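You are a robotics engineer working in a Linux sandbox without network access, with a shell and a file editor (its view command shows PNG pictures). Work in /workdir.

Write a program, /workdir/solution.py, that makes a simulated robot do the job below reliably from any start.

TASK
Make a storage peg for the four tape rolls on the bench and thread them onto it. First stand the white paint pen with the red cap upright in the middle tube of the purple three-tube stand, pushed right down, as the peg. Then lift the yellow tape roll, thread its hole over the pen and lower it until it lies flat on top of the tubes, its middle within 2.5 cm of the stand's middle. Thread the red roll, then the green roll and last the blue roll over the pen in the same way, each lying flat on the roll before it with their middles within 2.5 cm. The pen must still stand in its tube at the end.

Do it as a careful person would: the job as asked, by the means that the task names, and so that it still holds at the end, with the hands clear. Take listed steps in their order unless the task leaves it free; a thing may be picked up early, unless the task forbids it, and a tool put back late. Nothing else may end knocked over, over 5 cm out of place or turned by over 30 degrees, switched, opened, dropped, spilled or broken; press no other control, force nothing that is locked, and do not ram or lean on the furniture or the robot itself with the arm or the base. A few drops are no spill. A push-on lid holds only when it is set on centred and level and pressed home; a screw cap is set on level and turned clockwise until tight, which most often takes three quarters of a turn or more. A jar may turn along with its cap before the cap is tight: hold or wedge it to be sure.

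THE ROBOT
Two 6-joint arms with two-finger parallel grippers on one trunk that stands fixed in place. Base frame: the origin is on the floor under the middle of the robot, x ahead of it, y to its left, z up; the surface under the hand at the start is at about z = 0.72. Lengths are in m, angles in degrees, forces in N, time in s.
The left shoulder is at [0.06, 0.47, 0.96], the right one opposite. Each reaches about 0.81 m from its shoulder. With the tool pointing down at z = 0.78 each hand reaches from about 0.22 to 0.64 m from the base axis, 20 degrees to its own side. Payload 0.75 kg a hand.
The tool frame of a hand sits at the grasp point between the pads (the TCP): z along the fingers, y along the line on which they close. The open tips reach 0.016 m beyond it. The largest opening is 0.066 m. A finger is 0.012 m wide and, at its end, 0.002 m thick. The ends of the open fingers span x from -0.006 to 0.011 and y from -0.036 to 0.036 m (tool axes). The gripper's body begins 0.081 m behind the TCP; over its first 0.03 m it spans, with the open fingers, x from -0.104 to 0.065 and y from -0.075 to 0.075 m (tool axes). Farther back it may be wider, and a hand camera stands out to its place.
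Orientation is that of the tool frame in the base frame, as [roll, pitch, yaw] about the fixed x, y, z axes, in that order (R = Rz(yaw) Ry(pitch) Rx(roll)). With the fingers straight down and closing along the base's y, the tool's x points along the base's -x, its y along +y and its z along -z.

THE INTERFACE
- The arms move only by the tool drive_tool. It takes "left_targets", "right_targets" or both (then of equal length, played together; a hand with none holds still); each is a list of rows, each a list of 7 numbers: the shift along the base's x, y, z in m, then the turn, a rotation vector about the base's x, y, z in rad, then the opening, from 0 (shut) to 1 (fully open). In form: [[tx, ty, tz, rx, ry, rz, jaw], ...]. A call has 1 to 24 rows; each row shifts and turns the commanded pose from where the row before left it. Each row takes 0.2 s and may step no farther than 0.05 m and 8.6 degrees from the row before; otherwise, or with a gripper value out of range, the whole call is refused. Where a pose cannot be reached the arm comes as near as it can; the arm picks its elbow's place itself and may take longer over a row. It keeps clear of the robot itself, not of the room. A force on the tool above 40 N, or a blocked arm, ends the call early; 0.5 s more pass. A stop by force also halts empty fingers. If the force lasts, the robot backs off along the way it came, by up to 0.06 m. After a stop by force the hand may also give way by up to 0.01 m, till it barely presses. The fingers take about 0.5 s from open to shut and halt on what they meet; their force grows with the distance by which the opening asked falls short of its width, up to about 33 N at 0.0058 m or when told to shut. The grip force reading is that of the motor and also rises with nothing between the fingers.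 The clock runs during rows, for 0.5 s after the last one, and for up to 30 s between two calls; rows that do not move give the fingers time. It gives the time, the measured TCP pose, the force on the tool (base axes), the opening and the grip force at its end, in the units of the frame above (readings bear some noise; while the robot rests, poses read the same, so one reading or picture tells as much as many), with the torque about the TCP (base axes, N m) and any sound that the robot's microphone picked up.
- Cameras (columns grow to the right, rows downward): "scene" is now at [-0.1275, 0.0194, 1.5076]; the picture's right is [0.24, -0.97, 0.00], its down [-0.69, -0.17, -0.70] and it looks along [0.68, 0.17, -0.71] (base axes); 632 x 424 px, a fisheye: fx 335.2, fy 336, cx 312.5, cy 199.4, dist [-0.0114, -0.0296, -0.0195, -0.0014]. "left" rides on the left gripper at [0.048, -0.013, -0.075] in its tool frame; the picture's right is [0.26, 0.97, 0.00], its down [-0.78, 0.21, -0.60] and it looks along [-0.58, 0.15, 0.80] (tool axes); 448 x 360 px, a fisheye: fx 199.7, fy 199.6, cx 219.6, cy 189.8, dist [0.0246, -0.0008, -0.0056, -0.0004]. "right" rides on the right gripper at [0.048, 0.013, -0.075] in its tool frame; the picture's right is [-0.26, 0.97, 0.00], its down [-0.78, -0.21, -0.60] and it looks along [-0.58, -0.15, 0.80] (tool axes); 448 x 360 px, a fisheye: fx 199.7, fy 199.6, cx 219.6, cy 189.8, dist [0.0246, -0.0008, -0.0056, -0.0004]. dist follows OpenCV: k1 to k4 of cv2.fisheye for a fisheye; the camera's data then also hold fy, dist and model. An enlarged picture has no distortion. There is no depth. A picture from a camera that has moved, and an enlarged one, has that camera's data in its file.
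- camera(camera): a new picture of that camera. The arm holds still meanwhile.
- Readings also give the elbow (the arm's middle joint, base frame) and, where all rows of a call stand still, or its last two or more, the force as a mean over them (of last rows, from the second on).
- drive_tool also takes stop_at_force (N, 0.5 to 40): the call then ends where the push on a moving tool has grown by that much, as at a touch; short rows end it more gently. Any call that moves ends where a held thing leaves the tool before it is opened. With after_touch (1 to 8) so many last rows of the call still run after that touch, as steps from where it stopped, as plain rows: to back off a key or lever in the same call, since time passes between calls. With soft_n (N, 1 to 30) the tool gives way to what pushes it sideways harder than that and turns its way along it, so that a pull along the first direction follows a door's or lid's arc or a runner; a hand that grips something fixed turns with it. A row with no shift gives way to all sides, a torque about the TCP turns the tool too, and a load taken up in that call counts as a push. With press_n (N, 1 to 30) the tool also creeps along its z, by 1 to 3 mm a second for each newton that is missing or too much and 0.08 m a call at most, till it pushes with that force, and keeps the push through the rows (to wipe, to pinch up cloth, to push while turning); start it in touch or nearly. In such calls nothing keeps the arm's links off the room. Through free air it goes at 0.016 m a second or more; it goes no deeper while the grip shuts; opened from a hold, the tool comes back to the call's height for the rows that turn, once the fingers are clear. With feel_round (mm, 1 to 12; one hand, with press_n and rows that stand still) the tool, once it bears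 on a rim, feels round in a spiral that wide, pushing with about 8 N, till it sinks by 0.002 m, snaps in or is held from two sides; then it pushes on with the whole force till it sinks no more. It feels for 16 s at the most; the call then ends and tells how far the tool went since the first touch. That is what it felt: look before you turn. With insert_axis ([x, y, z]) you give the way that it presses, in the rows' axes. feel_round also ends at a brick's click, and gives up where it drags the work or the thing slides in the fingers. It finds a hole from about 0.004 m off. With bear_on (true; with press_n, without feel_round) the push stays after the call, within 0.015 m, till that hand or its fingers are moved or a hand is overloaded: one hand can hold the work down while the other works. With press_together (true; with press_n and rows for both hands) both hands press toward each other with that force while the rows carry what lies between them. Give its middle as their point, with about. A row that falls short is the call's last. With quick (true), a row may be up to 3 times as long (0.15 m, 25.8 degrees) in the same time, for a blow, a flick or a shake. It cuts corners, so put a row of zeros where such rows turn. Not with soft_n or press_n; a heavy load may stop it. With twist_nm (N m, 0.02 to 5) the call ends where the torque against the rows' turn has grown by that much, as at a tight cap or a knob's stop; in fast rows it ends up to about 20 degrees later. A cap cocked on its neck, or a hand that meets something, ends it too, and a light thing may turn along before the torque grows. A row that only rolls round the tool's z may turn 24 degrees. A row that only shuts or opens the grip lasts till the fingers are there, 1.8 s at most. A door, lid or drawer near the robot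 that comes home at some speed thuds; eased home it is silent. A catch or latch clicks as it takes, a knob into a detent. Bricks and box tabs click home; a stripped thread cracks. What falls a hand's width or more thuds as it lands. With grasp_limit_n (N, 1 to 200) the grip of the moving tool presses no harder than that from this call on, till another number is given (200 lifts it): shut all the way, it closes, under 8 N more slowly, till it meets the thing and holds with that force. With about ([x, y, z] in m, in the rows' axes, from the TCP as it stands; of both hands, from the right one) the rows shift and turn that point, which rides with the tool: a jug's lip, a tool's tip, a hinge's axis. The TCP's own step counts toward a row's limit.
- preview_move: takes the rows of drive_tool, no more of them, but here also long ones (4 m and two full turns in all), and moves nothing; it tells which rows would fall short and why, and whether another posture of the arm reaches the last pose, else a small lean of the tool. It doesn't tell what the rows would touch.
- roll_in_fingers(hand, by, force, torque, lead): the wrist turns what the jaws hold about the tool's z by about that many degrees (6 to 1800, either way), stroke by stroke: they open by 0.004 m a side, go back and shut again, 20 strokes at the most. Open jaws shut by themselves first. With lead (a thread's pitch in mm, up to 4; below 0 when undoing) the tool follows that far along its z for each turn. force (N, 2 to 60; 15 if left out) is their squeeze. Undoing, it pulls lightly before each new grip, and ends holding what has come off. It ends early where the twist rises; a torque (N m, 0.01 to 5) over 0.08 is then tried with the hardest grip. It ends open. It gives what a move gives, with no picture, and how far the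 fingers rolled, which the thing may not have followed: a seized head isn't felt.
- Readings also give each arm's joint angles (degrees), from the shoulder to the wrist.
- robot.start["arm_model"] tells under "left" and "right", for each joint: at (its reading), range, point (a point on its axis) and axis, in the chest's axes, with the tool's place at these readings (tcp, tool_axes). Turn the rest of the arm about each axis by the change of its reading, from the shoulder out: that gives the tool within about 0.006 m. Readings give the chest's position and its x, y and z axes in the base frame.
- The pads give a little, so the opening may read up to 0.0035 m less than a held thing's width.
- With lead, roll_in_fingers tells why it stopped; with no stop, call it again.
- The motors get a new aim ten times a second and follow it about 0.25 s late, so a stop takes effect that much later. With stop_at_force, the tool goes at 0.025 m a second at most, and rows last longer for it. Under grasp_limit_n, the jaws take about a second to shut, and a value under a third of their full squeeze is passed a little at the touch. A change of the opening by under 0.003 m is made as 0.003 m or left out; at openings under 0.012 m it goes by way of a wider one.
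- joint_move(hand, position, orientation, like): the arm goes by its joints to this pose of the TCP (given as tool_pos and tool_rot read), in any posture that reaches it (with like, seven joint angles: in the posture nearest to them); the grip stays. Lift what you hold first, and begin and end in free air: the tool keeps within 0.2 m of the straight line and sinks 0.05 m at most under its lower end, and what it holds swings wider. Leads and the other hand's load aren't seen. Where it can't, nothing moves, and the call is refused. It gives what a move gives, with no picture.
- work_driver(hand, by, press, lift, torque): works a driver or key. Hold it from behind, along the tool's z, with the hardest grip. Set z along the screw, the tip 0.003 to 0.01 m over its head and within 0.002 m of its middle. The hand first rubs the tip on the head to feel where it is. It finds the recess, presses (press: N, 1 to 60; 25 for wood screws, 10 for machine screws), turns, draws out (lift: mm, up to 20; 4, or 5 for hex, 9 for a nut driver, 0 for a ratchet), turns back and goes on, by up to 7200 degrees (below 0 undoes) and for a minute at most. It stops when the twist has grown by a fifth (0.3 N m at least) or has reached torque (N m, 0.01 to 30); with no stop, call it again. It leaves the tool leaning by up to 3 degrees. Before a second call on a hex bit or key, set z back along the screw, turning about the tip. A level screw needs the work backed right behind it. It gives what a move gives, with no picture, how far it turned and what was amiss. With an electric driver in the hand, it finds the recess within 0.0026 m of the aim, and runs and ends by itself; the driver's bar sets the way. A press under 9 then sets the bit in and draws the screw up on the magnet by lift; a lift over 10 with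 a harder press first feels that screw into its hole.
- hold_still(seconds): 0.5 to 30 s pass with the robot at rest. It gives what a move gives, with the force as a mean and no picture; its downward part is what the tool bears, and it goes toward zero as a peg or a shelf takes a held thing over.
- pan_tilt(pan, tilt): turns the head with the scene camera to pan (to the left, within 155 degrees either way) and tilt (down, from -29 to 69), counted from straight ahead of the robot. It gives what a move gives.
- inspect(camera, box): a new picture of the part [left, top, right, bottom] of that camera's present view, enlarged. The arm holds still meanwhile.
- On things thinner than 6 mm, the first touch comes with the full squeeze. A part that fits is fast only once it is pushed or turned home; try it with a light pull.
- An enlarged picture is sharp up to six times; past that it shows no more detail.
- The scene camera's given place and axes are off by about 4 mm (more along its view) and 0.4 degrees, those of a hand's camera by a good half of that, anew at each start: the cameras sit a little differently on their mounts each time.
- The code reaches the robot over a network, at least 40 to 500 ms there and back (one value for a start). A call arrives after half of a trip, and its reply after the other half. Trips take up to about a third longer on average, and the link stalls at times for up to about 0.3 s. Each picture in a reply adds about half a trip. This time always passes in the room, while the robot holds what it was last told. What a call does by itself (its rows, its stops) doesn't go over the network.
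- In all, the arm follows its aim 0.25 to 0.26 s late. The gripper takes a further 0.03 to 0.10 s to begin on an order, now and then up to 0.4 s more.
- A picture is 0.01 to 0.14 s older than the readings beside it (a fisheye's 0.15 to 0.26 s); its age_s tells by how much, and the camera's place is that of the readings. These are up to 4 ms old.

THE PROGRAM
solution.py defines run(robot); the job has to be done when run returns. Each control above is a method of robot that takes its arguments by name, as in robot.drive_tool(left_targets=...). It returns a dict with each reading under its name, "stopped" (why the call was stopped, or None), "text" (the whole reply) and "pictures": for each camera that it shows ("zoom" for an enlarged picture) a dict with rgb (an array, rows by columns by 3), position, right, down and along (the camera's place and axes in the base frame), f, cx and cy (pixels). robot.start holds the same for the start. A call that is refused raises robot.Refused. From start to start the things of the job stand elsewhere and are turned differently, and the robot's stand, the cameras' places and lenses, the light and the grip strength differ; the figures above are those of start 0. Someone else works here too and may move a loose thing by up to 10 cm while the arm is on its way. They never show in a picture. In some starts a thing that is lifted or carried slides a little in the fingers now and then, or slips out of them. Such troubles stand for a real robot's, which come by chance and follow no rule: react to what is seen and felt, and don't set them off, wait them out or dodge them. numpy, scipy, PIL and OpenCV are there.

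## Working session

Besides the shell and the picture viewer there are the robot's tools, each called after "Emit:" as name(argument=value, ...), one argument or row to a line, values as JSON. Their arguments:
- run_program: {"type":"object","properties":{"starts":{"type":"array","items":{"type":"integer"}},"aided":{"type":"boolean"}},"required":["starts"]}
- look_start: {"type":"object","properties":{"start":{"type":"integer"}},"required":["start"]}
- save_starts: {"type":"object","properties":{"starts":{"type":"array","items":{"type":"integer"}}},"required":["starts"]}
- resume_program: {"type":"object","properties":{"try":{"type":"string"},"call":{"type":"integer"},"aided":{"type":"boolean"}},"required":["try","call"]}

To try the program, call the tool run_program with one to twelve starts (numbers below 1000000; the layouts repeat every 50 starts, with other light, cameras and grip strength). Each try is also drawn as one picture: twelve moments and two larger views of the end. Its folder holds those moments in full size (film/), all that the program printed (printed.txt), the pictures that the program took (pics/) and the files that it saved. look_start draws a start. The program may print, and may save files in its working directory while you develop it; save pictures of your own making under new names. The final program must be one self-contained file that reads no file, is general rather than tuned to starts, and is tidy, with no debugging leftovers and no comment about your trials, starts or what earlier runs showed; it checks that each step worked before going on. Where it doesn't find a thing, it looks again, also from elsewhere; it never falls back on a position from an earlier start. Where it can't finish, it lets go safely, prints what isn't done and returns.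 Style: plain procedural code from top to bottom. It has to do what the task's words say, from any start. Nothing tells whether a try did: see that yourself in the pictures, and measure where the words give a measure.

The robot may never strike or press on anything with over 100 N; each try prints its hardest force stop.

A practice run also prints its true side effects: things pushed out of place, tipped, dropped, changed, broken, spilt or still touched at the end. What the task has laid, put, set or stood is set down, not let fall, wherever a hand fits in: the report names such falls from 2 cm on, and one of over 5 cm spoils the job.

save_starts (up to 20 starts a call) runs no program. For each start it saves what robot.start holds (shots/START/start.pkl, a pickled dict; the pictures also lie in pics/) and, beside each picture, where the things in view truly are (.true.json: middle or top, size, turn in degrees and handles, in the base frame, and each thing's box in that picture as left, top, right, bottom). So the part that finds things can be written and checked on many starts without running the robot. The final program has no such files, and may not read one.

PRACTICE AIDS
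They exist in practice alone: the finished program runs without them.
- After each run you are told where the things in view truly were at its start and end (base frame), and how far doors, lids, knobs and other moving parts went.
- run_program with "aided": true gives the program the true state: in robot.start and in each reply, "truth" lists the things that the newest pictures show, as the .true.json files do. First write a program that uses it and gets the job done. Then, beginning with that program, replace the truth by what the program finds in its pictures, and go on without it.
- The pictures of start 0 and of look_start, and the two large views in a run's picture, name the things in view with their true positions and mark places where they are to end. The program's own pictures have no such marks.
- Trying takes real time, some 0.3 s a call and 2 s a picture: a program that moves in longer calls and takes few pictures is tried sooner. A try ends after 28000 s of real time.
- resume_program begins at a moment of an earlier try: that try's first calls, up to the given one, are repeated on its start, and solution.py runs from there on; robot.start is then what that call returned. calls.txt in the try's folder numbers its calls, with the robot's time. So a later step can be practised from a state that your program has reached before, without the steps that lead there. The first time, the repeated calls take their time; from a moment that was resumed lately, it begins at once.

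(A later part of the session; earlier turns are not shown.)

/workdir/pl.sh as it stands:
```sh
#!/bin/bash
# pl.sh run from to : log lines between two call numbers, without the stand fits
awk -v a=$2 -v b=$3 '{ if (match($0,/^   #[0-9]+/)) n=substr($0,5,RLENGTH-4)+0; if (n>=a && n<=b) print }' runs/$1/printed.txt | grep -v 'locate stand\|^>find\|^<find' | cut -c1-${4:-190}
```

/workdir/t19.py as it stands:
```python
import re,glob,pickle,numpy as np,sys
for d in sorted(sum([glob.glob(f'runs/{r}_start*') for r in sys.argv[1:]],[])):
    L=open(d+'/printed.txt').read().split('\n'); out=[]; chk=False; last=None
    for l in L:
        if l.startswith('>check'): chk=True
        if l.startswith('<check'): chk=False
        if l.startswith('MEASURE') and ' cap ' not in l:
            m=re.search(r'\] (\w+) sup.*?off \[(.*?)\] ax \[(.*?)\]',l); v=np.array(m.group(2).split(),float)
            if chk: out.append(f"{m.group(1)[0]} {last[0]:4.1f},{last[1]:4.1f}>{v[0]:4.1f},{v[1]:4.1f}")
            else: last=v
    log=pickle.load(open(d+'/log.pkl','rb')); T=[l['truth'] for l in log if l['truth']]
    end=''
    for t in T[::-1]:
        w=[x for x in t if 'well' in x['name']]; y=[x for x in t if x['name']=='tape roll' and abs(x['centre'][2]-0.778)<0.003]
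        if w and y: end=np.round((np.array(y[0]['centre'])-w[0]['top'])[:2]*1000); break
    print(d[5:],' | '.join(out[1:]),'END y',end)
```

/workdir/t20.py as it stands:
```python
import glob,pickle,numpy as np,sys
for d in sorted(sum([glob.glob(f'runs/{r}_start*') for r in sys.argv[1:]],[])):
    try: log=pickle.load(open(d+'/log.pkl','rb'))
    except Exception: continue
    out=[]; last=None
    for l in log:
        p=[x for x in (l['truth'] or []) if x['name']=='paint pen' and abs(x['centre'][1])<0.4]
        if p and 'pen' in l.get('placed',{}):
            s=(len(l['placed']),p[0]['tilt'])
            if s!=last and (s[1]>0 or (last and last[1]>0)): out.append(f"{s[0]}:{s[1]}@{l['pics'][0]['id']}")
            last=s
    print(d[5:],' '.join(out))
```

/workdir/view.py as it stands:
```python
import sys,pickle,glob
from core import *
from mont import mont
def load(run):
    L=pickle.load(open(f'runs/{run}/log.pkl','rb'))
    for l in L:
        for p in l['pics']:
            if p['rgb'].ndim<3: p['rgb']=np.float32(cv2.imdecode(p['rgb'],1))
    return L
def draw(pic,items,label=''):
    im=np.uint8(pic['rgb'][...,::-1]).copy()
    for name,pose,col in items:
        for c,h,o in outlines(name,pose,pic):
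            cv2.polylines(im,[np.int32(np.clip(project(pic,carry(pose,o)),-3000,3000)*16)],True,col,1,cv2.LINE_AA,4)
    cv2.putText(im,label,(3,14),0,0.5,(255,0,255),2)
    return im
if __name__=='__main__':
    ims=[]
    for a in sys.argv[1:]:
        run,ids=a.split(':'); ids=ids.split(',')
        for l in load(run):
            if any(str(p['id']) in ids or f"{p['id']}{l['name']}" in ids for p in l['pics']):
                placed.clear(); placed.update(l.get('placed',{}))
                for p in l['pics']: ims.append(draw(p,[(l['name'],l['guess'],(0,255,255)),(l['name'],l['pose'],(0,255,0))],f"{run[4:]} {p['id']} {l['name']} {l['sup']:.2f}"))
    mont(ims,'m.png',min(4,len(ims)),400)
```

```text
MEASURE [206, 207] cap sup 0.98 off [ 2.6 -1.8 -0.3] ax [-0.9 -0. ] dguess [0.9 0.1 0.4] TRUE [ 2. -2. 61.] tilt 0 ERR [-1.2  0.1 53.7]
<check [np.True_, True]
<put_in_place None
The pen stands in the middle tube with the four rolls round it.
............................................................................................................................................................................................................................................................................................................
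............................................................................................................................................................................................................................................................................................................
............................................................................................................................................................................................................................................................................................................
............................................................................................................................................................................................................................................................................................................
............................................................................................................................................................................................................................................................................................................
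EVENTS ['pen', 'yellow', 'red', 'green', 'blue'] [] real 832 cpu 13

start 53: the program ran to its end; ended at 406 s after 271 calls; force stops 0; side effects: none; picture: runs/037_start53/film.png
truly, at the start (base frame, m): paint pen middle [0.309, 0.03, 0.728], turned -90.0 degrees; paint pen stand middle well top [0.478, 0.106, 0.728], turned 90.0 degrees; tape roll middle [0.308, 0.263, 0.73], turned -177.0 degrees; assembly bench top [0.66, 0.0, 0.72], turned 0.0 degrees; tape roll middle [0.338, -0.111, 0.73], turned 87.0 degrees; tape roll middle [0.541, 0.285, 0.73], turned -92.0 degrees; masking tape middle [0.45, -0.2, 0.726], turned 0.0 degrees; paint pen stand middle [0.478, 0.106, 0.744], turned 90.0 degrees; paint pen cap middle [0.255, 0.03, 0.728], turned -90.0 degrees; printed mount middle [0.56, 0.165, 0.729], turned -88.0 degrees; paint pot cap middle [0.625, 0.275, 0.772], turned -92.0 degrees; ball bearing middle [0.555, -0.135, 0.723], turned -92.0 degrees; idler wheel middle [0.562, -0.05, 0.729], turned -88.0 degrees; paint pot middle [0.625, 0.275, 0.747], turned -92.0 degrees; printed mount middle [0.62, 0.17, 0.729], turned -95.0 degrees; paint pot cap middle [0.675, 0.245, 0.772], turned -88.0 degrees
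truly, at the end (base frame, m): paint pen middle [0.484, 0.105, 0.789], turned 10.0 degrees; paint pen stand middle well top [0.482, 0.104, 0.728], turned 90.0 degrees; tape roll middle [0.485, 0.106, 0.778], turned -154.0 degrees; assembly bench top [0.66, 0.0, 0.72], turned 0.0 degrees; tape roll middle [0.489, 0.102, 0.798], turned 17.0 degrees; tape roll middle [0.485, 0.109, 0.818], turned 164.0 degrees; masking tape middle [0.483, 0.104, 0.834], turned 59.0 degrees; game turret middle [0.49, 0.65, 0.748], turned -95.0 degrees; game turret middle [0.43, 0.71, 0.748], turned -88.0 degrees; printed vase middle [0.602, 0.53, 0.765], turned 0.0 degrees; printed vase middle [0.601, 0.421, 0.765], turned 20.0 degrees; brass eyelet middle [0.55, -0.515, 0.722], turned -88.0 degrees; sponge middle [0.39, -0.73, 0.736]; brass eyelet middle [0.575, -0.495, 0.722], turned -95.0 degrees; leather key tag middle [0.58, -0.43, 0.722], turned -88.0 degrees; paint pen middle [0.49, -0.711, 0.728], turned 0.0 degrees
truly, parts that move: insert press power switch turns from 0 (shut) to 24 (open) degrees: -0 at the start, -0 to -0 on the way, -0 at the end; insert press ram slides from 0 (shut) to 58 (open) mm: -0 at the start, -0 to -0 on the way, -0 at the end; bench scale tare button slides from 0 (shut) to 3 (open) mm: -0 at the start, -0 to -0 on the way, -0 at the end
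0, 61, -24, 29, 37] F[13.7, 18.9, -6.4] w0.0166
<bring True
   #268 t402.0 r n18 p[0.3295, -0.4754, 0.9996] q[-4, -22, 0, 125, 5, 67, -21] F[9.7, -0.1, 1.7] w0.0166
>check ['blue', 'left'] call 268
 [269] locate stand sup 0.98 [489.8 106.2 717.8] ax[-0.3 -0.1 57.3] d[-0.4 -0.1  0.4 -0.  -0.  -0. ]
 [270] locate stand sup 0.95 [467.7 114.3 700.8] ax[-2.8 -4.9 57. ] d[-22.1   8.1 -17.    4.9  -2.2  -6.3]
   #271 t406.3 l n11 p[0.3294, 0.4796, 0.9799] q[-4, -20, 0, 127, 3, 65, -21] F[11.8, 1.4, -0.9] w0.0659
MEASURE [269, 270] blue sup 0.97 off [1.2 0.5 0.1] ax [ 0.3 -0.2] dguess [1.2 0.5 0.1] tilt 0 ERR [0.2 0.5 0.1]
MEASURE [269, 270] cap sup 0.99 off [ 3.   2.1 -0.7] ax [-0.8 -0.6] dguess [0.5 0.1 0. ] TRUE [ 2.  1. 61.] tilt 0 ERR [-0.6 -0.1 53.2]
<check [np.True_, True]
<put_in_place None
The pen stands in the middle tube with the four rolls round it.
............................................................................................................................................................................................................................................................................................................
............................................................................................................................................................................................................................................................................................................
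............................................................................................................................................................................................................................................................................................................
............................................................................................................................................................................................................................................................................................................
............................................................................................................................................................................................................................................................................................................
EVENTS ['pen', 'yellow', 'red', 'green', 'blue'] ['pick_up(yellow)#61', 'pick_up(red)#114', 'pick_up(red)#123'] real 1110 cpu 17

start 86: the program ran to its end; ended at 303 s after 206 calls; force stops 0; side effects: none; picture: runs/037_start86/film.png
truly, at the start (base frame, m): paint pen middle [0.309, -0.02, 0.728], turned -90.0 degrees; paint pen stand middle well top [0.439, -0.052, 0.728], turned 90.0 degrees; tape roll middle [0.452, 0.126, 0.73], turned -173.0 degrees; assembly bench top [0.66, -0.05, 0.72], turned 0.0 degrees; tape roll middle [0.337, -0.194, 0.73], turned 0.0 degrees; tape roll middle [0.524, 0.249, 0.73], turned -73.0 degrees; masking tape middle [0.45, -0.25, 0.726], turned 0.0 degrees; paint pen cap middle [0.255, -0.02, 0.728], turned -90.0 degrees; paint pen stand middle [0.439, -0.052, 0.744], turned 90.0 degrees; ball bearing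 middle [0.555, -0.185, 0.723], turned -92.0 degrees; badge back middle [0.562, -0.3, 0.723], turned -88.0 degrees; printed mount middle [0.56, 0.115, 0.729], turned -88.0 degrees; idler wheel middle [0.562, -0.1, 0.729], turned -88.0 degrees; ball bearing middle [0.595, -0.2, 0.723], turned -88.0 degrees; badge front middle [0.562, -0.385, 0.723], turned -88.0 degrees; ball bearing middle [0.63, -0.18, 0.723], turned -95.0 degrees
truly, at the end (base frame, m): paint pen middle [0.444, -0.05, 0.789], turned 169.0 degrees; paint pen stand middle well top [0.442, -0.049, 0.728], turned 90.0 degrees; tape roll middle [0.447, -0.047, 0.778], turned 103.0 degrees; assembly bench top [0.66, -0.05, 0.72], turned 0.0 degrees; tape roll middle [0.445, -0.052, 0.798], turned 3.0 degrees; tape roll middle [0.448, -0.05, 0.818], turned -169.0 degrees; masking tape middle [0.444, -0.051, 0.834], turned 9.0 degrees; game turret middle [0.49, 0.6, 0.748], turned -95.0 degrees; game turret middle [0.43, 0.66, 0.748], turned -88.0 degrees; printed vase middle [0.602, 0.48, 0.765], turned 0.0 degrees; brass eyelet middle [0.55, -0.565, 0.722], turned -88.0 degrees; badge front middle [0.562, -0.385, 0.723], turned -88.0 degrees; leather key tag middle [0.58, -0.48, 0.722], turned -88.0 degrees; brass eyelet middle [0.575, -0.545, 0.722], turned -95.0 degrees; printed vase middle [0.601, 0.371, 0.765], turned 20.0 degrees; toy rocket middle [0.58, 0.62, 0.757], turned -95.0 degrees
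truly, parts that move: insert press power switch turns from 0 (shut) to 24 (open) degrees: -0 at the start, -0 to -0 on the way, -0 at the end; bench scale tare button slides from 0 (shut) to 3 (open) mm: -0 at the start, -0 to -0 on the way, -0 at the end
0.0172
   #202 t295.1 r n8 p[0.4713, -0.0738, 0.8949] q[36, 29, 0, 91, 47, 33, -74] F[2.4, 3.2, -8.4] w0.0172
<bring True
   #203 t298.5 r n13 p[0.3327, -0.4799, 0.9958] q[-4, -22, 0, 125, 3, 66, -21] F[12.8, 0.5, 1.8] w0.0172
>check ['blue', 'left'] call 203
 [204] locate stand sup 0.98 [441.6 -55.9 717. ] ax[-0.6  0.5 57.3] d[ 0.1 -0.1 -0.2 -0.  -0.   0. ]
 [205] locate stand sup 0.99 [436.  -55.5 720. ] ax[ 1.8  0.2 57.3] d[-5.6  0.4  3.   0.3  2.4  0.1]
   #206 t302.6 l n11 p[0.3291, 0.477, 0.9916] q[-4, -22, 0, 126, 3, 67, -20] F[12.7, -0.4, 1.0] w0.066
MEASURE [204, 205] blue sup 0.97 off [ 2.3 -1.5  0. ] ax [0.4 0.4] dguess [ 2.3 -1.5  0. ] tilt 0 ERR [0.3 0.5 0. ]
MEASURE [204, 205] cap sup 0.97 off [ 3.1 -1.  -0.7] ax [-1.1  0.6] dguess [ 1.7 -0.2 -0.3] TRUE [ 2. -1. 61.] tilt 0 ERR [-1.   1.1 53.2]
<check [np.True_, True]
<put_in_place None
The pen stands in the middle tube with the four rolls round it.
............................................................................................................................................................................................................................................................................................................
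............................................................................................................................................................................................................................................................................................................
............................................................................................................................................................................................................................................................................................................
............................................................................................................................................................................................................................................................................................................
............................................................................................................................................................................................................................................................................................................
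EVENTS ['pen', 'yellow', 'red', 'green', 'blue'] [] real 803 cpu 12

start 51: the program ran to its end; ended at 294 s after 202 calls; force stops 0; side effects: none; picture: runs/037_start51/film.png
truly, at the start (base frame, m): paint pen middle [0.309, 0.08, 0.728], turned -90.0 degrees; paint pen stand middle well top [0.439, 0.066, 0.728], turned 90.0 degrees; tape roll middle [0.332, 0.235, 0.73], turned 163.0 degrees; assembly bench top [0.66, 0.05, 0.72], turned 0.0 degrees; tape roll middle [0.317, -0.01, 0.73], turned -81.0 degrees; tape roll middle [0.427, 0.459, 0.73], turned -174.0 degrees; masking tape middle [0.45, -0.15, 0.726], turned 0.0 degrees; paint pen stand middle [0.439, 0.066, 0.744], turned 90.0 degrees; paint pen cap middle [0.255, 0.08, 0.728], turned -90.0 degrees; paint pot cap middle [0.625, 0.325, 0.772], turned -92.0 degrees; printed vase middle [0.601, 0.471, 0.765], turned 20.0 degrees; printed mount middle [0.56, 0.215, 0.729], turned -88.0 degrees; ball bearing middle [0.555, -0.085, 0.723], turned -92.0 degrees; paint pot middle [0.625, 0.325, 0.747], turned -92.0 degrees; idler wheel middle [0.562, 0.0, 0.729], turned -88.0 degrees; paint pot cap middle [0.68, 0.35, 0.772], turned -95.0 degrees
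truly, at the end (base frame, m): paint pen middle [0.44, 0.064, 0.789], turned 9.0 degrees; paint pen stand middle well top [0.439, 0.066, 0.728], turned 90.0 degrees; tape roll middle [0.443, 0.067, 0.778], turned 171.0 degrees; assembly bench top [0.66, 0.05, 0.72], turned 0.0 degrees; tape roll middle [0.445, 0.068, 0.798], turned -117.0 degrees; tape roll middle [0.442, 0.066, 0.818], turned -175.0 degrees; masking tape middle [0.439, 0.064, 0.834], turned 77.0 degrees; sponge middle [0.39, -0.68, 0.736]; printed vase middle [0.601, 0.471, 0.765], turned 20.0 degrees; brass eyelet middle [0.55, -0.465, 0.722], turned -88.0 degrees; game turret middle [0.49, 0.7, 0.748], turned -95.0 degrees; paint pen middle [0.49, -0.661, 0.728], turned 0.0 degrees; printed vase middle [0.602, 0.58, 0.765], turned 0.0 degrees; brass eyelet middle [0.575, -0.445, 0.722], turned -95.0 degrees; brass eyelet middle [0.58, -0.485, 0.722], turned -92.0 degrees; test cube middle [0.58, -0.57, 0.73], turned -88.0 degrees
truly, parts that move: insert press power switch turns from 0 (shut) to 24 (open) degrees: -0 at the start, -0 to -0 on the way, -0 at the end
92, 0.9055] q[46, 41, 0, 70, 32, 30, -47] F[11.2, 13.1, -6.0] w0.0173
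<bring True
   #199 t290.0 r n15 p[0.335, -0.4769, 1.0014] q[-4, -22, 0, 124, 3, 67, -20] F[11.4, -0.2, 2.2] w0.0173
>check ['blue', 'left'] call 199
 [200] locate stand sup 0.99 [448.3  64.3 715.9] ax[-0.4  0.1 57.3] d[ 0.4  0.  -0.3  0.  -0.   0. ]
 [201] locate stand sup 0.97 [437.4  55.9 721. ] ax[ 1.1  0.9 57.3] d[-10.9  -8.4   5.1  -0.8   1.5  -1.9]
   #202 t293.9 l n12 p[0.3294, 0.479, 0.9796] q[-4, -20, 0, 127, 4, 65, -22] F[13.9, 0.0, 0.0] w0.0656
MEASURE [200, 201] blue sup 0.97 off [ 0.4 -1.7  0.1] ax [0.4 0.1] dguess [ 0.4 -1.7  0.1] tilt 0 ERR [0.4 0.3 0.1]
MEASURE [200, 201] cap sup 1.00 off [ 1.8 -2.1 -0.6] ax [-0.8  0.2] dguess [2.  0.2 0.4] TRUE [ 1. -2. 61.] tilt 0 ERR [-0.9  0.3 53.4]
<check [np.True_, True]
<put_in_place None
The pen stands in the middle tube with the four rolls round it.
............................................................................................................................................................................................................................................................................................................
............................................................................................................................................................................................................................................................................................................
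............................................................................................................................................................................................................................................................................................................
............................................................................................................................................................................................................................................................................................................
............................................................................................................................................................................................................................................................................................................
EVENTS ['pen', 'yellow', 'red', 'green', 'blue'] ['rej-green#130', 'pick_up(green)#130'] real 817 cpu 12

start 52: the program ran to its end; ended at 266 s after 211 calls; force stops 0; side effects: none; picture: runs/037_start52/film.png
truly, at the start (base frame, m): paint pen middle [0.359, 0.08, 0.728], turned -90.0 degrees; paint pen stand middle well top [0.477, 0.103, 0.728], turned 90.0 degrees; tape roll middle [0.365, 0.288, 0.73], turned -146.0 degrees; assembly bench top [0.71, 0.05, 0.72], turned 0.0 degrees; tape roll middle [0.4, -0.1, 0.73], turned 0.0 degrees; tape roll middle [0.513, 0.364, 0.73], turned 87.0 degrees; masking tape middle [0.5, -0.219, 0.726], turned 98.0 degrees; paint pen cap middle [0.305, 0.08, 0.728], turned -90.0 degrees; paint pen stand middle [0.477, 0.103, 0.744], turned 90.0 degrees; idler wheel middle [0.612, 0.0, 0.729], turned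 -88.0 degrees; ball bearing middle [0.605, -0.085, 0.723], turned -92.0 degrees; ball bearing middle [0.645, -0.1, 0.723], turned -88.0 degrees; badge back middle [0.612, -0.2, 0.723], turned -88.0 degrees; idler wheel middle [0.68, 0.02, 0.729], turned -95.0 degrees; ball bearing middle [0.68, -0.08, 0.723], turned -95.0 degrees; printed mount middle [0.61, 0.215, 0.729], turned -88.0 degrees
truly, at the end (base frame, m): paint pen middle [0.475, 0.103, 0.789], turned 7.0 degrees; paint pen stand middle well top [0.476, 0.103, 0.728], turned 90.0 degrees; tape roll middle [0.48, 0.105, 0.778], turned -132.0 degrees; assembly bench top [0.71, 0.05, 0.72], turned 0.0 degrees; tape roll middle [0.479, 0.107, 0.798], turned -50.0 degrees; tape roll middle [0.475, 0.105, 0.818], turned 97.0 degrees; masking tape middle [0.474, 0.102, 0.834], turned 60.0 degrees; sponge middle [0.44, -0.68, 0.736]; game turret middle [0.54, 0.7, 0.748], turned -95.0 degrees; paint pen middle [0.54, -0.661, 0.728], turned 0.0 degrees; printed vase middle [0.651, 0.471, 0.765], turned 20.0 degrees; game turret middle [0.48, 0.76, 0.748], turned -88.0 degrees; printed vase middle [0.652, 0.58, 0.765], turned 0.0 degrees; test cube middle [0.63, -0.57, 0.73], turned -88.0 degrees; paint pen cap middle [0.54, -0.715, 0.729], turned 0.0 degrees; leather key tag middle [0.63, -0.38, 0.722], turned -88.0 degrees
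truly, parts that move: insert press power switch turns from 0 (shut) to 24 (open) degrees: -0 at the start, -0 to -0 on the way, -0 at the end
65] q[54, 46, 0, 61, -28, 31, 38] F[7.6, 11.2, -6.3] w0.0169
<bring True
   #208 t262.7 r n19 p[0.3268, -0.4757, 0.9995] q[-5, -23, 0, 126, 5, 67, -22] F[11.5, 0.3, 3.5] w0.0169
>check ['blue', 'left'] call 208
 [209] locate stand sup 0.99 [483.9 107.3 721.3] ax[-0.5 -0.4 57.3] d[-0.3 -0.1  0.4 -0.  -0.  -0. ]
 [210] locate stand sup 0.99 [480.1  95.5 724.1] ax[ 1.   1.2 57.3] d[ -3.8 -11.9   2.7  -1.6   1.5   1. ]
   #211 t265.9 l n11 p[0.3264, 0.4759, 0.9809] q[-4, -21, 0, 128, 4, 65, -21] F[12.7, 0.0, 1.9] w0.0659
MEASURE [209, 210] blue sup 0.97 off [-2.7 -1.4  0.2] ax [ 0.3 -0.3] dguess [-2.7 -1.4  0.2] tilt 0 ERR [-0.7 -0.4  0.2]
MEASURE [209, 210] cap sup 1.00 off [-1.   0.1 -0.7] ax [-1.  -0.6] dguess [ 1.5  0.3 -0. ] TRUE [-1.  0. 61.] tilt 0 ERR [-2.  -1.2 53.3]
<check [np.True_, True]
<put_in_place None
The pen stands in the middle tube with the four rolls round it.
............................................................................................................................................................................................................................................................................................................
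............................................................................................................................................................................................................................................................................................................
............................................................................................................................................................................................................................................................................................................
............................................................................................................................................................................................................................................................................................................
............................................................................................................................................................................................................................................................................................................
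EVENTS ['pen', 'yellow', 'red', 'green', 'blue'] ['rej-green#131', 'pick_up(green)#131'] real 809 cpu 13

start 54: the program ran to its end; ended at 256 s after 228 calls; force stops 0; side effects: none; picture: runs/037_start54/film.png
truly, at the start (base frame, m): paint pen middle [0.309, 0.03, 0.728], turned -90.0 degrees; paint pen stand middle well top [0.436, -0.009, 0.728], turned 90.0 degrees; tape roll middle [0.348, 0.226, 0.73], turned -74.0 degrees; assembly bench top [0.66, 0.0, 0.72], turned 0.0 degrees; tape roll middle [0.35, -0.15, 0.73], turned 0.0 degrees; tape roll middle [0.449, 0.387, 0.73], turned -178.0 degrees; masking tape middle [0.45, -0.2, 0.726], turned 0.0 degrees; printed mount middle [0.56, 0.165, 0.729], turned -88.0 degrees; paint pen cap middle [0.255, 0.03, 0.728], turned -90.0 degrees; paint pen stand middle [0.436, -0.009, 0.744], turned 90.0 degrees; paint pot cap middle [0.625, 0.275, 0.772], turned -92.0 degrees; paint pot middle [0.625, 0.275, 0.747], turned -92.0 degrees; printed mount middle [0.62, 0.17, 0.729], turned -95.0 degrees; ball bearing middle [0.555, -0.135, 0.723], turned -92.0 degrees; paint pot cap middle [0.675, 0.245, 0.772], turned -88.0 degrees; idler wheel middle [0.562, -0.05, 0.729], turned -88.0 degrees
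truly, at the end (base frame, m): paint pen middle [0.439, -0.014, 0.789], turned 6.0 degrees; paint pen stand middle well top [0.438, -0.013, 0.728], turned 90.0 degrees; tape roll middle [0.443, -0.009, 0.778], turned -75.0 degrees; assembly bench top [0.66, 0.0, 0.72], turned 0.0 degrees; tape roll middle [0.443, -0.017, 0.798], turned -1.0 degrees; tape roll middle [0.439, -0.016, 0.818], turned 164.0 degrees; masking tape middle [0.437, -0.014, 0.834], turned 13.0 degrees; game turret middle [0.49, 0.65, 0.748], turned -95.0 degrees; game turret middle [0.43, 0.71, 0.748], turned -88.0 degrees; brass eyelet middle [0.55, -0.515, 0.722], turned -88.0 degrees; printed vase middle [0.602, 0.53, 0.765], turned 0.0 degrees; printed vase middle [0.601, 0.421, 0.765], turned 20.0 degrees; sponge middle [0.39, -0.73, 0.736]; brass eyelet middle [0.575, -0.495, 0.722], turned -95.0 degrees; leather key tag middle [0.58, -0.43, 0.722], turned -88.0 degrees; brass eyelet middle [0.58, -0.535, 0.722], turned -92.0 degrees
truly, parts that move: insert press power switch turns from 0 (shut) to 24 (open) degrees: -0 at the start, -0 to -0 on the way, -0 at the end
71
   #224 t249.8 r n8 p[0.4814, -0.0309, 0.9106] q[37, 36, 0, 74, 41, 45, -67] F[-2.4, -0.6, -8.5] w0.0171
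<bring True
   #225 t252.7 r n12 p[0.3325, -0.476, 0.9949] q[-3, -22, 0, 125, 2, 66, -19] F[11.8, -0.6, 2.0] w0.0171
>check ['blue', 'left'] call 225
 [226] locate stand sup 0.98 [433.6 -17.9 728. ] ax[-0.6  0.2 57.3] d[ 0.  -0.1  0.  -0.  -0.   0. ]
 [227] locate stand sup 0.98 [444.6 -12.7 720.9] ax[-2.7 -0.7 57.2] d[11.   5.2 -7.1  1.  -2.  -2.9]
   #228 t256.2 l n12 p[0.329, 0.4789, 0.985] q[-4, -21, 0, 126, 4, 65, -21] F[13.0, 0.0, 1.2] w0.0661
MEASURE [226, 227] blue sup 0.94 off [-1.  -0.9  0.1] ax [0.4 0.1] dguess [-1.  -0.9  0.1] tilt 0 ERR [-0.   0.1  0.1]
MEASURE [226, 227] cap sup 0.99 off [ 0.8 -1.6 -0.5] ax [-1.   0.1] dguess [ 1.2  0.  -0.2] TRUE [ 1. -1. 61.] tilt 0 ERR [-2.1 -0.4 53.5]
<check [np.True_, True]
<put_in_place None
The pen stands in the middle tube with the four rolls round it.
............................................................................................................................................................................................................................................................................................................
............................................................................................................................................................................................................................................................................................................
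............................................................................................................................................................................................................................................................................................................
............................................................................................................................................................................................................................................................................................................
............................................................................................................................................................................................................................................................................................................
EVENTS ['pen', 'yellow', 'red', 'green', 'blue'] [] real 749 cpu 15
```

```bash
cd /workdir; python3 t19.py 037; python3 t20.py 037; python3 t24.py 037 | cut -c1-170; python3 view.py 037_start64:141,144,147,154; ./pl.sh 037_start64 134 158 180; ./pl.sh 037_start53 106 135 170
```

```text
037_start51 y  4.0, 0.3> 3.9, 0.7 | r  6.3, 2.6> 6.6, 2.2 | g  3.7, 0.2> 2.9, 0.3 | b  0.9,-2.2> 0.4,-1.7 END y [4. 1.]
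037_start52 y  3.4, 1.3> 3.4, 1.1 | r  2.6, 4.2> 2.4, 3.8 | g -0.5, 1.7>-1.6, 1.3 | b -1.6,-1.1>-2.7,-1.4 END y [4. 2.]
037_start53 y  5.0, 2.2> 5.0, 2.7 | r  6.7,-3.1> 6.7,-2.2 | g  3.6, 5.1> 3.6, 5.0 | b  1.3, 0.7> 1.2, 0.5 END y [3. 2.]
037_start54 y  5.2, 3.5> 4.8, 3.4 | r  5.6,-4.4> 4.7,-4.7 | g  1.7,-0.8> 1.0,-3.3 | b  0.8,-0.5>-1.0,-0.9 END y [5. 4.]
037_start56 y -0.3, 2.6>-0.3, 2.5 | r  2.7,-5.2> 2.8,-5.1 | g  2.1,-0.1> 2.0,-0.7 | b -1.8,-2.0>-2.3,-1.4 END y [0. 3.]
037_start64 y  2.2,-0.8> 1.2, 0.7 | r  3.4,-3.1> 4.9,-2.9 | g  2.6, 4.1> 1.4, 3.0 | b  3.5, 1.4> 2.3, 1.0 END y [-3.  0.]
037_start81 y  2.1, 1.6> 3.4, 0.6 | r  6.8,-2.3> 6.7,-2.7 | g  5.0, 3.1> 5.2, 2.7 | b  1.0, 2.1> 0.9, 2.0 END y [4. 1.]
037_start84 y  6.9, 1.6> 6.0, 3.2 | r  4.8,-6.2> 4.2,-5.6 | g  5.6, 1.0> 3.5, 1.9 | b  4.5,-1.8> 3.8,-1.9 END y [6. 4.]
037_start86 y  4.7, 2.4> 4.5, 2.3 | r  3.5,-3.5> 3.4,-3.1 | g  6.0,-0.8> 6.0,-0.9 | b  2.7,-1.4> 2.3,-1.5 END y [5. 2.]
037_start89 y  3.7, 1.1> 3.6, 1.6 | r  6.3, 6.2> 5.9, 5.2 | g  2.9, 2.5> 1.7, 2.9 | b  0.3, 0.7> 0.1, 1.3 END y [4. 2.]
037_start51 
037_start52 
037_start53 
037_start54 
037_start56 
037_start64 
037_start81 
037_start84 
037_start86 
037_start89 
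037_start56 yellow l h 2.3 last[1.5 0.9 2.8] F[-10.5  20.1   2.2] d1[-0.1 -0.4  0. ] dN[-0.2 -0.4 -0.4] Fz2.2 out[-5.4  0.3 55.1] shift[ 0.  -0.1]
037_start89 green  l h 2.4 last[-2.5  2.  -4.1] F[ 3.5 -2.2  4.3] d1[-0.4  0.9 -1.3] dN[-0.6  1.7 -2.1] Fz2.9 out[-2.3  7.8 51.3] shift[-1.2  0.4]
037_start51 red    l h 2.5 last[ 3.  -0.5  1.8] F[-2.9  2.6 -3.6] d1[ 2.3 -0.5  1.6] dN[ 2.5 -0.4  1.8] Fz-4.1 out[-5.4  8.6 48.2] shift[ 0.3 -0.4]
037_start84 red    r h 2.6 last[-1.6  1.  -2.5] F[-12.5  -9.1   3.2] d1[-0.1  1.   0.1] dN[-0.3  0.8 -0.3] Fz4.0 out[-1.9 -6.4 51.9] shift[-0.6  0.6]
037_start86 red    r h 2.6 last[0.8 1.3 1.7] F[-13.5 -10.    4.2] d1[0.2 1.4 0.7] dN[0.4 1.8 1.1] Fz4.7 out[-2.1 -9.5 46.9] shift[-0.1  0.4]
037_start53 blue   r h 2.7 last[-0.1 -1.4 -7.3] F[3.5 4.5 5.3] d1[-0.6 -0.4 -1.9] dN[ 0.1 -1.2 -2.4] Fz3.5 out[-5.  -4.5 55.2] shift[-0.1 -0.2]
037_start52 blue   r h 2.8 last[-0.2 -1.3 -2.8] F[2.9 5.8 3.9] d1[ 0.1 -0.6 -0.9] dN[-0.5 -0.4 -1.2] Fz-0.2 out[-5.3 -6.3 50.9] shift[-1.1 -0.3]
037_start84 green  l h 2.9 last[ 0.   0.8 -6.4] F[ 2.3 -0.9  5.1] d1[-0.5  0.  -0.4] dN[-0.9  0.1 -0.8] Fz0.4 out[-1.8  7.8 50.9] shift[-2.1  0.9]
037_start53 red    r h 3.0 last[-0.4  1.1 -4.2] F[-15.1 -18.    4.4] d1[1.1 0.6 0.8] dN[2.1 1.2 2.4] Fz4.4 out[-5.6 -7.2 51.8] shift[0.  0.9]
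037_start86 yellow l h 3.0 last[-1.   1.2 -2.5] F[ 4.9 -3.4  4. ] d1[ 0.1 -0.8  0.3] dN[-0.1  0.  -0.3] Fz0.7 out[-1.7 10.7 50.2] shift[-0.2 -0.1]
037_start64 green  l h 3.2 last[-0.3  1.2 -5.1] F[-11.6   9.2   4.1] d1[-0.1 -1.   0.8] dN[-0.1 -0.7  0.5] Fz3.2 out[-6.   9.1 46.6] shift[-1.2 -1.1]
037_start54 yellow l h 3.3 last[-1.2  0.2 -1.8] F[ 4.9 -2.7  3.8] d1[-0.3  0.  -0.4] dN[ 0.3  0.5 -1.4] Fz2.7 out[-3.1  8.8 51.4] shift[-0.4 -0.1]
037_start56 green  l h 3.3 last[-2.   0.  -7.4] F[ 2.2 -2.5  4.3] d1[-0.8 -0.8 -1. ] dN[-0.4  0.7 -2.2] Fz3.8 out[-1.6  7.7 51.7] shift[-0.1 -0.6]
037_start56 red    r h 3.3 last[-0.8 -0.5 -4.6] F[-10.3  -8.6   4.1] d1[0.5 0.5 0.2] dN[0.6 0.7 0.3] Fz0.8 out[-3.1 -9.5 48.2] shift[0.1 0.1]
037_start51 green  l h 3.4 last[-1.4 -0.6 -4.1] F[ 2.8 -0.8  5.1] d1[-0.5 -0.1 -0.9] dN[-0.4 -0.1 -0.8] Fz-0.4 out[-2.8  7.9 47.7] shift[-0.8  0.1]
037_start86 blue   r h 3.4 last[-1.3 -1.7 -7.6] F[2.9 0.8 4.9] d1[-0.8  0.3 -0.8] dN[-1.7 -0.6 -2.3] Fz4.1 out[-3.8 -7.7 49.9] shift[-0.4 -0.1]
037_start86 green  l h 3.4 last[2.8 0.3 1.3] F[ 17.8 -16.1  -8.9] d1[0.7 0.6 0.8] dN[0.8 0.1 1.3] Fz-7.6 out[-1.4 10.3 53.7] shift[ 0.  -0.1]
037_start89 yellow l h 3.4 last[-0.3  1.  -2.4] F[ 1.7 -2.5  4.9] d1[-0.5  0.3 -0.3] dN[0.3 0.  0. ] Fz4.7 out[-3.9 11.  45.9] shift[-0.1  0.5]
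037_start81 blue   r h 3.5 last[-0.1  1.3 -8.3] F[-9.5 -8.7  3.9] d1[ 0.   0.1 -0.3] dN[-0.1 -0.3 -0.7] Fz0.1 out[-4.3 -4.4 55.5] shift[-0.1 -0.1]
037_start51 blue   r h 3.6 last[ 2.3 -1.3 -5.5] F[-11.1 -13.7   3.8] d1[ 0.   0.6 -0.4] dN[ 0.2  1.  -0.1] Fz2.8 out[-7.5 -8.2 48.2] shift[-0.5  0.5]
037_start52 green  l h 3.6 last[ 0.3 -1.3 -5.9] F[1.  1.2 4.4] d1[-1.1 -0.2 -0.1] dN[-1.1  0.1 -0.4] Fz-0.4 out[-2.5  9.  48.2] shift[-1.1 -0.4]
037_start53 yellow l h 3.6 last[-1.2  0.9 -1.9] F[ 2.2 -1.8  4. ] d1[-0.6  0.6 -0.6] dN[-1.1  1.  -1. ] Fz2.9 out[-2.4  8.3 50.6] shift[0.  0.5]
037_start84 yellow l h 3.6 last[ 2.5  0.4 -6.9] F[-15.3  11.1   6. ] d1[-0.1  0.9 -1. ] dN[-0.1  1.2 -1.3] Fz0.2 out[-3.2  9.2 49.2] shift[-0.9  1.6]
037_start56 blue   r h 3.8 last[-0.8  1.  -4.9] F[2.5 2.6 5.4] d1[-0.5 -0.6 -1.2] dN[-0.3 -0.1 -0.9] Fz0.0 out[-1.3 -9.1 49. ] shift[-0.5  0.6]
037_start81 green  l h 3.8 last[ 2.9 -1.9 -4.6] F[-15.2   9.9   3.5] d1[ 1.9 -0.3  0.2] dN[ 2.5 -0.8  0.7] Fz4.0 out[-5.8 10.5 48.1] shift[ 0.2 -0.4]
037_start51 yellow l h 3.9 last[-2.3  0.5 -6.3] F[ 2.4 -1.7  4.4] d1[-0.1  0.3 -1.1] dN[-0.1  0.3 -1. ] Fz-1.2 out[-1.9  9.8 50.4] shift[-0.1  0.4]
037_start52 yellow l h 3.9 last[-0.4  0.3 -3.9] F[-15.2   7.2   6.8] d1[ 0.2 -0.1  0.1] dN[ 0.2 -0.1  0.1] Fz-0.7 out[-2.9  8.2 49.1] shift[ 0.  -0.2]
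037_start54 blue   r h 3.9 last[-0.3  2.1 -5.7] F[-1.4 -1.8  3.7] d1[-0.5 -0.1 -1.2] dN[-0.3 -0.1 -1.1] Fz0.1 out[-1.1 -8.5 52.4] shift[-1.8 -0.4]
037_start53 green  l h 4.0 last[-3.6 -0.6 -3.2] F[ 4.2 -0.4  3.7] d1[-0.3 -0.2 -0.4] dN[-0.5 -0.5 -0.5] Fz3.8 out[-3.8  9.  51.1] shift[ 0.  -0.1]
037_start52 red    l h 4.1 last[ 0.3  0.8 -5.2] F[-13.8   7.7   3.8] d1[-0.2 -0.3  0.1] dN[-0.4 -0.4  0.2] Fz0.0 out[-1.8  9.8 49.2] shift[-0.2 -0.4]
037_start89 blue   r h 4.1 last[ 0.5  0.7 -5.5] F[-13.4 -17.    3.2] d1[ 0.3  0.4 -0.1] dN[2.6 0.3 1.1] Fz3.8 out[-6.7 -7.9 49.7] shift[-0.2  0.6]
037_start54 green  l h 4.2 last[-1.1  0.8 -1.9] F[ 5.7 -3.1  5.3] d1[-0.2  0.1 -0.9] dN[-0.6  0.5 -1.2] Fz3.2 out[-2.   7.7 54.5] shift[-0.7 -2.5]
037_start54 red    r h 4.2 last[-0.3 -1.5 -6.6] F[-11.3  -8.4   5.5] d1[-0.1 -0.1 -0.3] dN[-0.2 -0.1 -0.3] Fz-0.6 out[ -0.2 -11.2  50.4] shift[-0.9 -0.3]
037_start64 yellow r h 4.3 last[-1.3 -0.4 -1.9] F[ -9.2 -17.1   4.3] d1[-0.5  0.5 -0.1] dN[-0.8  0.  -0.6] Fz1.3 out[-7.  -2.1 52.7] shift[-1.   1.5]
037_start64 red    r h 4.5 last[-0.2 -2.6 -5.9] F[-9.  -7.4  5.5] d1[0.2 1.1 0.9] dN[0.  1.3 1. ] Fz-0.1 out[ -5.1 -10.6  48.6] shift[1.5 0.2]
037_start89 red    l h 4.6 last[ 2.7 -1.9 -8.8] F[-17.    6.9   4.5] d1[ 0.9 -0.3  0. ] dN[ 0.7 -0.8  0. ] Fz4.8 out[-2.6  9.6 48.5] shift[-0.4 -1. ]
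037_start81 yellow l h 4.9 last[ 2.4  1.5 -2.8] F[-9.7 10.6  4.7] d1[1.5 0.2 0.5] dN[2.8 0.2 0.7] Fz3.8 out[-8.8  6.  48.6] shift[ 1.3 -1. ]
037_start81 red    r h 5.0 last[2.2 0.2 2.6] F[-18.8 -17.1   1.1] d1[ 0.6 -0.3 -0.2] dN[ 0.5 -0.1  0.1] Fz-0.7 out[-3.2 -2.1 58.3] shift[-0.1 -0.4]
037_start64 blue   r h 5.1 last[ 1.4 -0.2 -2.7] F[-14.5 -13.6   1.8] d1[-1.2 -0.3 -0.7] dN[-1.  -0.8 -1.1] Fz-0.4 out[-3.7 -6.6 52.3] shift[-1.2 -0.4]
037_start84 blue   r h 5.2 last[-0.5 -0.4 -1.4] F[-0.1  0.8  3.8] d1[-2.2 -1.7 -2.5] dN[-1.1 -1.1 -1.9] Fz2.8 out[-6.7 -9.5 46.2] shift[-0.7 -0.1]
   #134 t186.2 l n11 p[0.4251, 0.1697, 0.9477] q[28, 8, 0, 114, 56, 34, -83] F[-10.2, 6.6, 2.0] w0.0659
MEASURE [135, 136] yellow sup 0.62 off [ -0.8   9.2 132.5] ax [-4.2 -1.8] dguess [ 1.7  4.1 -5. ] tilt 5 ERR [-0.8 -0.8  0.5]
   #137 t188.0 r n3 p[0.4686, 0.0182, 0.9111] q[58, 39, 0, 70, -42, 40, 63] F[-7.6, -13.5, 0.3] w0.0078
   #138 t189.0 r n1 p[0.4698, 0.0172, 0.9048] q[58, 40, 0, 70, -42, 40, 63] F[-10.5, -15.2, -0.6] w0.0078
MEASURE [139, 140] yellow sup 0.57 off [  2.3   0.1 118.4] ax [-0.1  0.2] dguess [-0.2 -0.4  1. ] tilt 0 ERR [ 0.3 -0.9  1.4]
   #141 t193.3 r n16 p[0.4654, 0.0128, 0.7985] q[58, 49, 0, 75, -58, 30, 82] F[1.4, 2.8, 3.3] w0.0067
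   #142 t194.1 r n1 p[0.4668, 0.0153, 0.7957] q[58, 50, 0, 74, -56, 31, 81] F[-8.1, -15.3, 5.5] w0.0067
MEASURE [143, 144] yellow sup 0.53 off [ 0.8 -0.1  8.3] ax [-1.5 -3.8] dguess [ 2.   1.8 -1.1] tilt 4 ERR [-0.2 -1.1 -0.7]
   #145 t195.5 r n1 p[0.4655, 0.0149, 0.7938] q[58, 51, 0, 71, -50, 35, 73] F[-9.2, -17.1, 4.3] w0.0067
MEASURE [146] yellow sup 0.47 off [ 2.2 -0.8  4.3] ax [-1.4  0.8] dguess [ 3.2  0.8 -0. ] tilt 2 ERR [ 3.2 -0.8 -1.7]
<lower True
   #148 t197.0 r n2 p[0.465, 0.0154, 0.7937] q[58, 51, 0, 70, -50, 35, 73] F[-6.0, -9.3, 3.5] w0.0104
   #149 t198.8 r n2 p[0.4651, 0.0157, 0.7936] q[58, 51, 0, 70, -50, 35, 73] F[1.7, 2.1, 0.3] w0.0133
   #150 t199.8 r n2 p[0.4647, 0.0149, 0.7932] q[58, 51, 0, 70, -50, 35, 73] F[-6.5, -10.3, 1.3] w0.0174
   #151 t202.0 r n8 p[0.4577, 0.0128, 0.8459] q[59, 45, 0, 72, -45, 39, 67] F[10.1, 16.4, -7.2] w0.0174
<bring True
   #152 t206.9 r n21 p[0.3301, -0.4747, 0.9973] q[-5, -22, 0, 125, 5, 68, -21] F[11.1, 0.8, 0.7] w0.0174
>check ['yellow', 'left'] call 152
   #155 t210.4 l n12 p[0.3279, 0.4798, 0.979] q[-5, -21, 0, 127, 4, 65, -22] F[13.0, -0.3, -0.5] w0.0659
MEASURE [153] yellow sup 0.90 off [ 1.2  0.7 -2.2] ax [ 0.  -0.3] dguess [ 1.2  0.7 -2.2] tilt 0 ERR [ 2.2 -0.3 -2.2]
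MEASURE [153] cap sup 1.00 off [2.2 1.6 0.7] ax [-1.4 -0.2] dguess [ 1.3 -0.3  1.6] TRUE [ 1.  2. 61.] tilt 0 ERR [-1.7 -0.9 54.6]
<check [np.True_, True]
<put_in_place None
>put_in_place ['red'] call 155
 [159] locate red sup 1.00 [ 334.2 -117.6  720.3] ax[ 0.2 -0.3 57.3] d[ 3.3 -1.6 -9.7  0.3  0.2 -4.9]
GRIP red left z [0.71, 0.0, -0.71] x [-0.71, 0.0, -0.71] heading -30 cost 3.2
>pick_up ['red', 'left', np.int64(-30)] call 159
   #107 t159.6 r n14 p[0.3292, -0.483, 0.99] q[-5, -22, 0, 126, 4, 66, -22] F[11.3, 0.0, 1.4] w0.0659
MEASURE [105, 106] yellow sup 0.92 off [ 5.   2.7 -0.1] ax [0.3 0. ] dguess [ 5.   2.7 -0.1] tilt 0 ERR [-0.  -0.3 -0.1]
MEASURE [105, 106] cap sup 1.00 off [ 3.4  1.7 -1. ] ax [-0.9 -0.4] dguess [1.  0.  0.2] TRUE [ 2.  1. 61.] tilt 0 ERR [-0.3 -0.1 53. ]
<check [np.True_, True]
<put_in_place None
>put_in_place ['red'] call 107
 [111] locate red sup 1.00 [ 347.4 -108.9  724.3] ax[ 0.  -0.2 57.3] d[ 4.2 -2.8 -5.7  0.2  0.  -1.6]
GRIP red left z [0.71, 0.0, -0.71] x [-0.71, 0.0, -0.71] heading -20 cost 3.2
>pick_up ['red', 'left', np.int64(-20)] call 111
   #112 t166.8 l n19 p[0.335, -0.0625, 0.911] q[74, 38, 0, 74, -49, 52, 79] F[-5.1, 17.8, 1.7] w0.0659
   #113 t168.6 l n5 p[0.333, -0.0619, 0.8143] q[74, 46, 0, 79, -59, 41, 95] F[0.0, -3.9, 4.4] w0.0659
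 [114] locate red sup 1.00 [ 320.6 -169.3  731.1] ax[-4.8 -2.8 57. ] d[-26.9 -60.5   6.8   2.6  -4.8  -0.7]
<pick_up False
   #115 t174.8 l n24 p[0.355, 0.4572, 0.984] q[2, -16, 0, 122, 0, 64, -12] F[12.2, -1.7, 0.8] w0.0659
   #116 t175.9 l n1 p[0.333, 0.4731, 0.9884] q[-4, -20, 0, 125, 4, 66, -19] F[11.9, -0.3, 0.5] w0.0659
 [120] locate red sup 1.00 [ 337.4 -182.3  724.3] ax[ 0.1 -0.2 57.3] d[ 4.  -2.2 -5.7  0.1  0.1 -3.8]
GRIP red left z [0.77, 0.0, -0.64] x [-0.64, 0.0, -0.77] heading -50 cost 6.1
>pick_up ['red', 'left', np.int64(-50)] call 120
   #121 t183.4 l n22 p[0.3457, -0.128, 0.9073] q[69, 41, 0, 71, -36, 26, 45] F[-6.1, 17.3, 4.0] w0.0659
   #122 t185.4 l n5 p[0.3444, -0.1347, 0.811] q[69, 51, 0, 72, -60, 17, 71] F[-3.5, 13.5, 7.9] w0.0659
 [123] locate red sup 0.99 [ 315.7 -194.1  727. ] ax[-5.6 -2.7 57. ] d[-21.7 -11.8   2.6   2.4  -5.8   2.6]
<pick_up False
   #124 t191.5 l n24 p[0.4367, 0.3899, 0.973] q[14, -4, 0, 114, -5, 52, -4] F[13.3, -3.0, -1.2] w0.0659
   #125 t193.2 l n4 p[0.3316, 0.4739, 0.9917] q[-4, -21, 0, 126, 5, 66, -20] F[12.5, 0.4, 1.6] w0.0659
GRIP red right z [0.77, 0.0, -0.64] x [-0.64, 0.0, -0.77] heading 100 cost 5.5
>pick_up ['red', 'right', np.int64(100)] call 127
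   #128 t198.3 r n15 p[0.3562, -0.2208, 0.9213] q[16, 9, 0, 124, 66, 59, -130] F[-10.0, -4.5, 2.3] w0.0659
   #129 t200.3 r n6 p[0.3521, -0.2197, 0.8177] q[17, 25, 0, 127, 79, 52, -152] F[1.4, -0.3, 4.4] w0.0659
 [130] locate red sup 0.94 [ 341.8 -185.5  734.7] ax[ 0.1 -0.5 57.3] d[26.2  8.6  7.7 -2.2  5.7 -0.3]
   #131 t202.2 r n3 p[0.3814, -0.1919, 0.778] q[20, 36, 0, 115, 76, 52, -143] F[-9.1, -3.5, 5.3] w0.0659
 [132] locate red sup 0.93 [ 340.4 -183.2  735. ] ax[ 0.4 -0.7 57.3] d[-1.5  2.3  0.3  0.2  0.3 -4.3]
   #133 t204.1 r n2 p[0.3818, -0.1908, 0.7779] q[20, 36, 0, 115, 76, 52, -143] F[-6.3, -3.1, 5.0] w0.034
   #134 t205.8 r n4 p[0.3772, -0.1766, 0.7571] q[22, 40, 0, 114, 80, 50, -145] F[-8.9, -4.3, 6.9] w0.034
   #135 t207.7 r n5 p[0.3768, -0.1762, 0.7458] q[22, 42, 0, 113, 81, 50, -147] F[-8.9, -4.8, 6.9] w0.034 press
```

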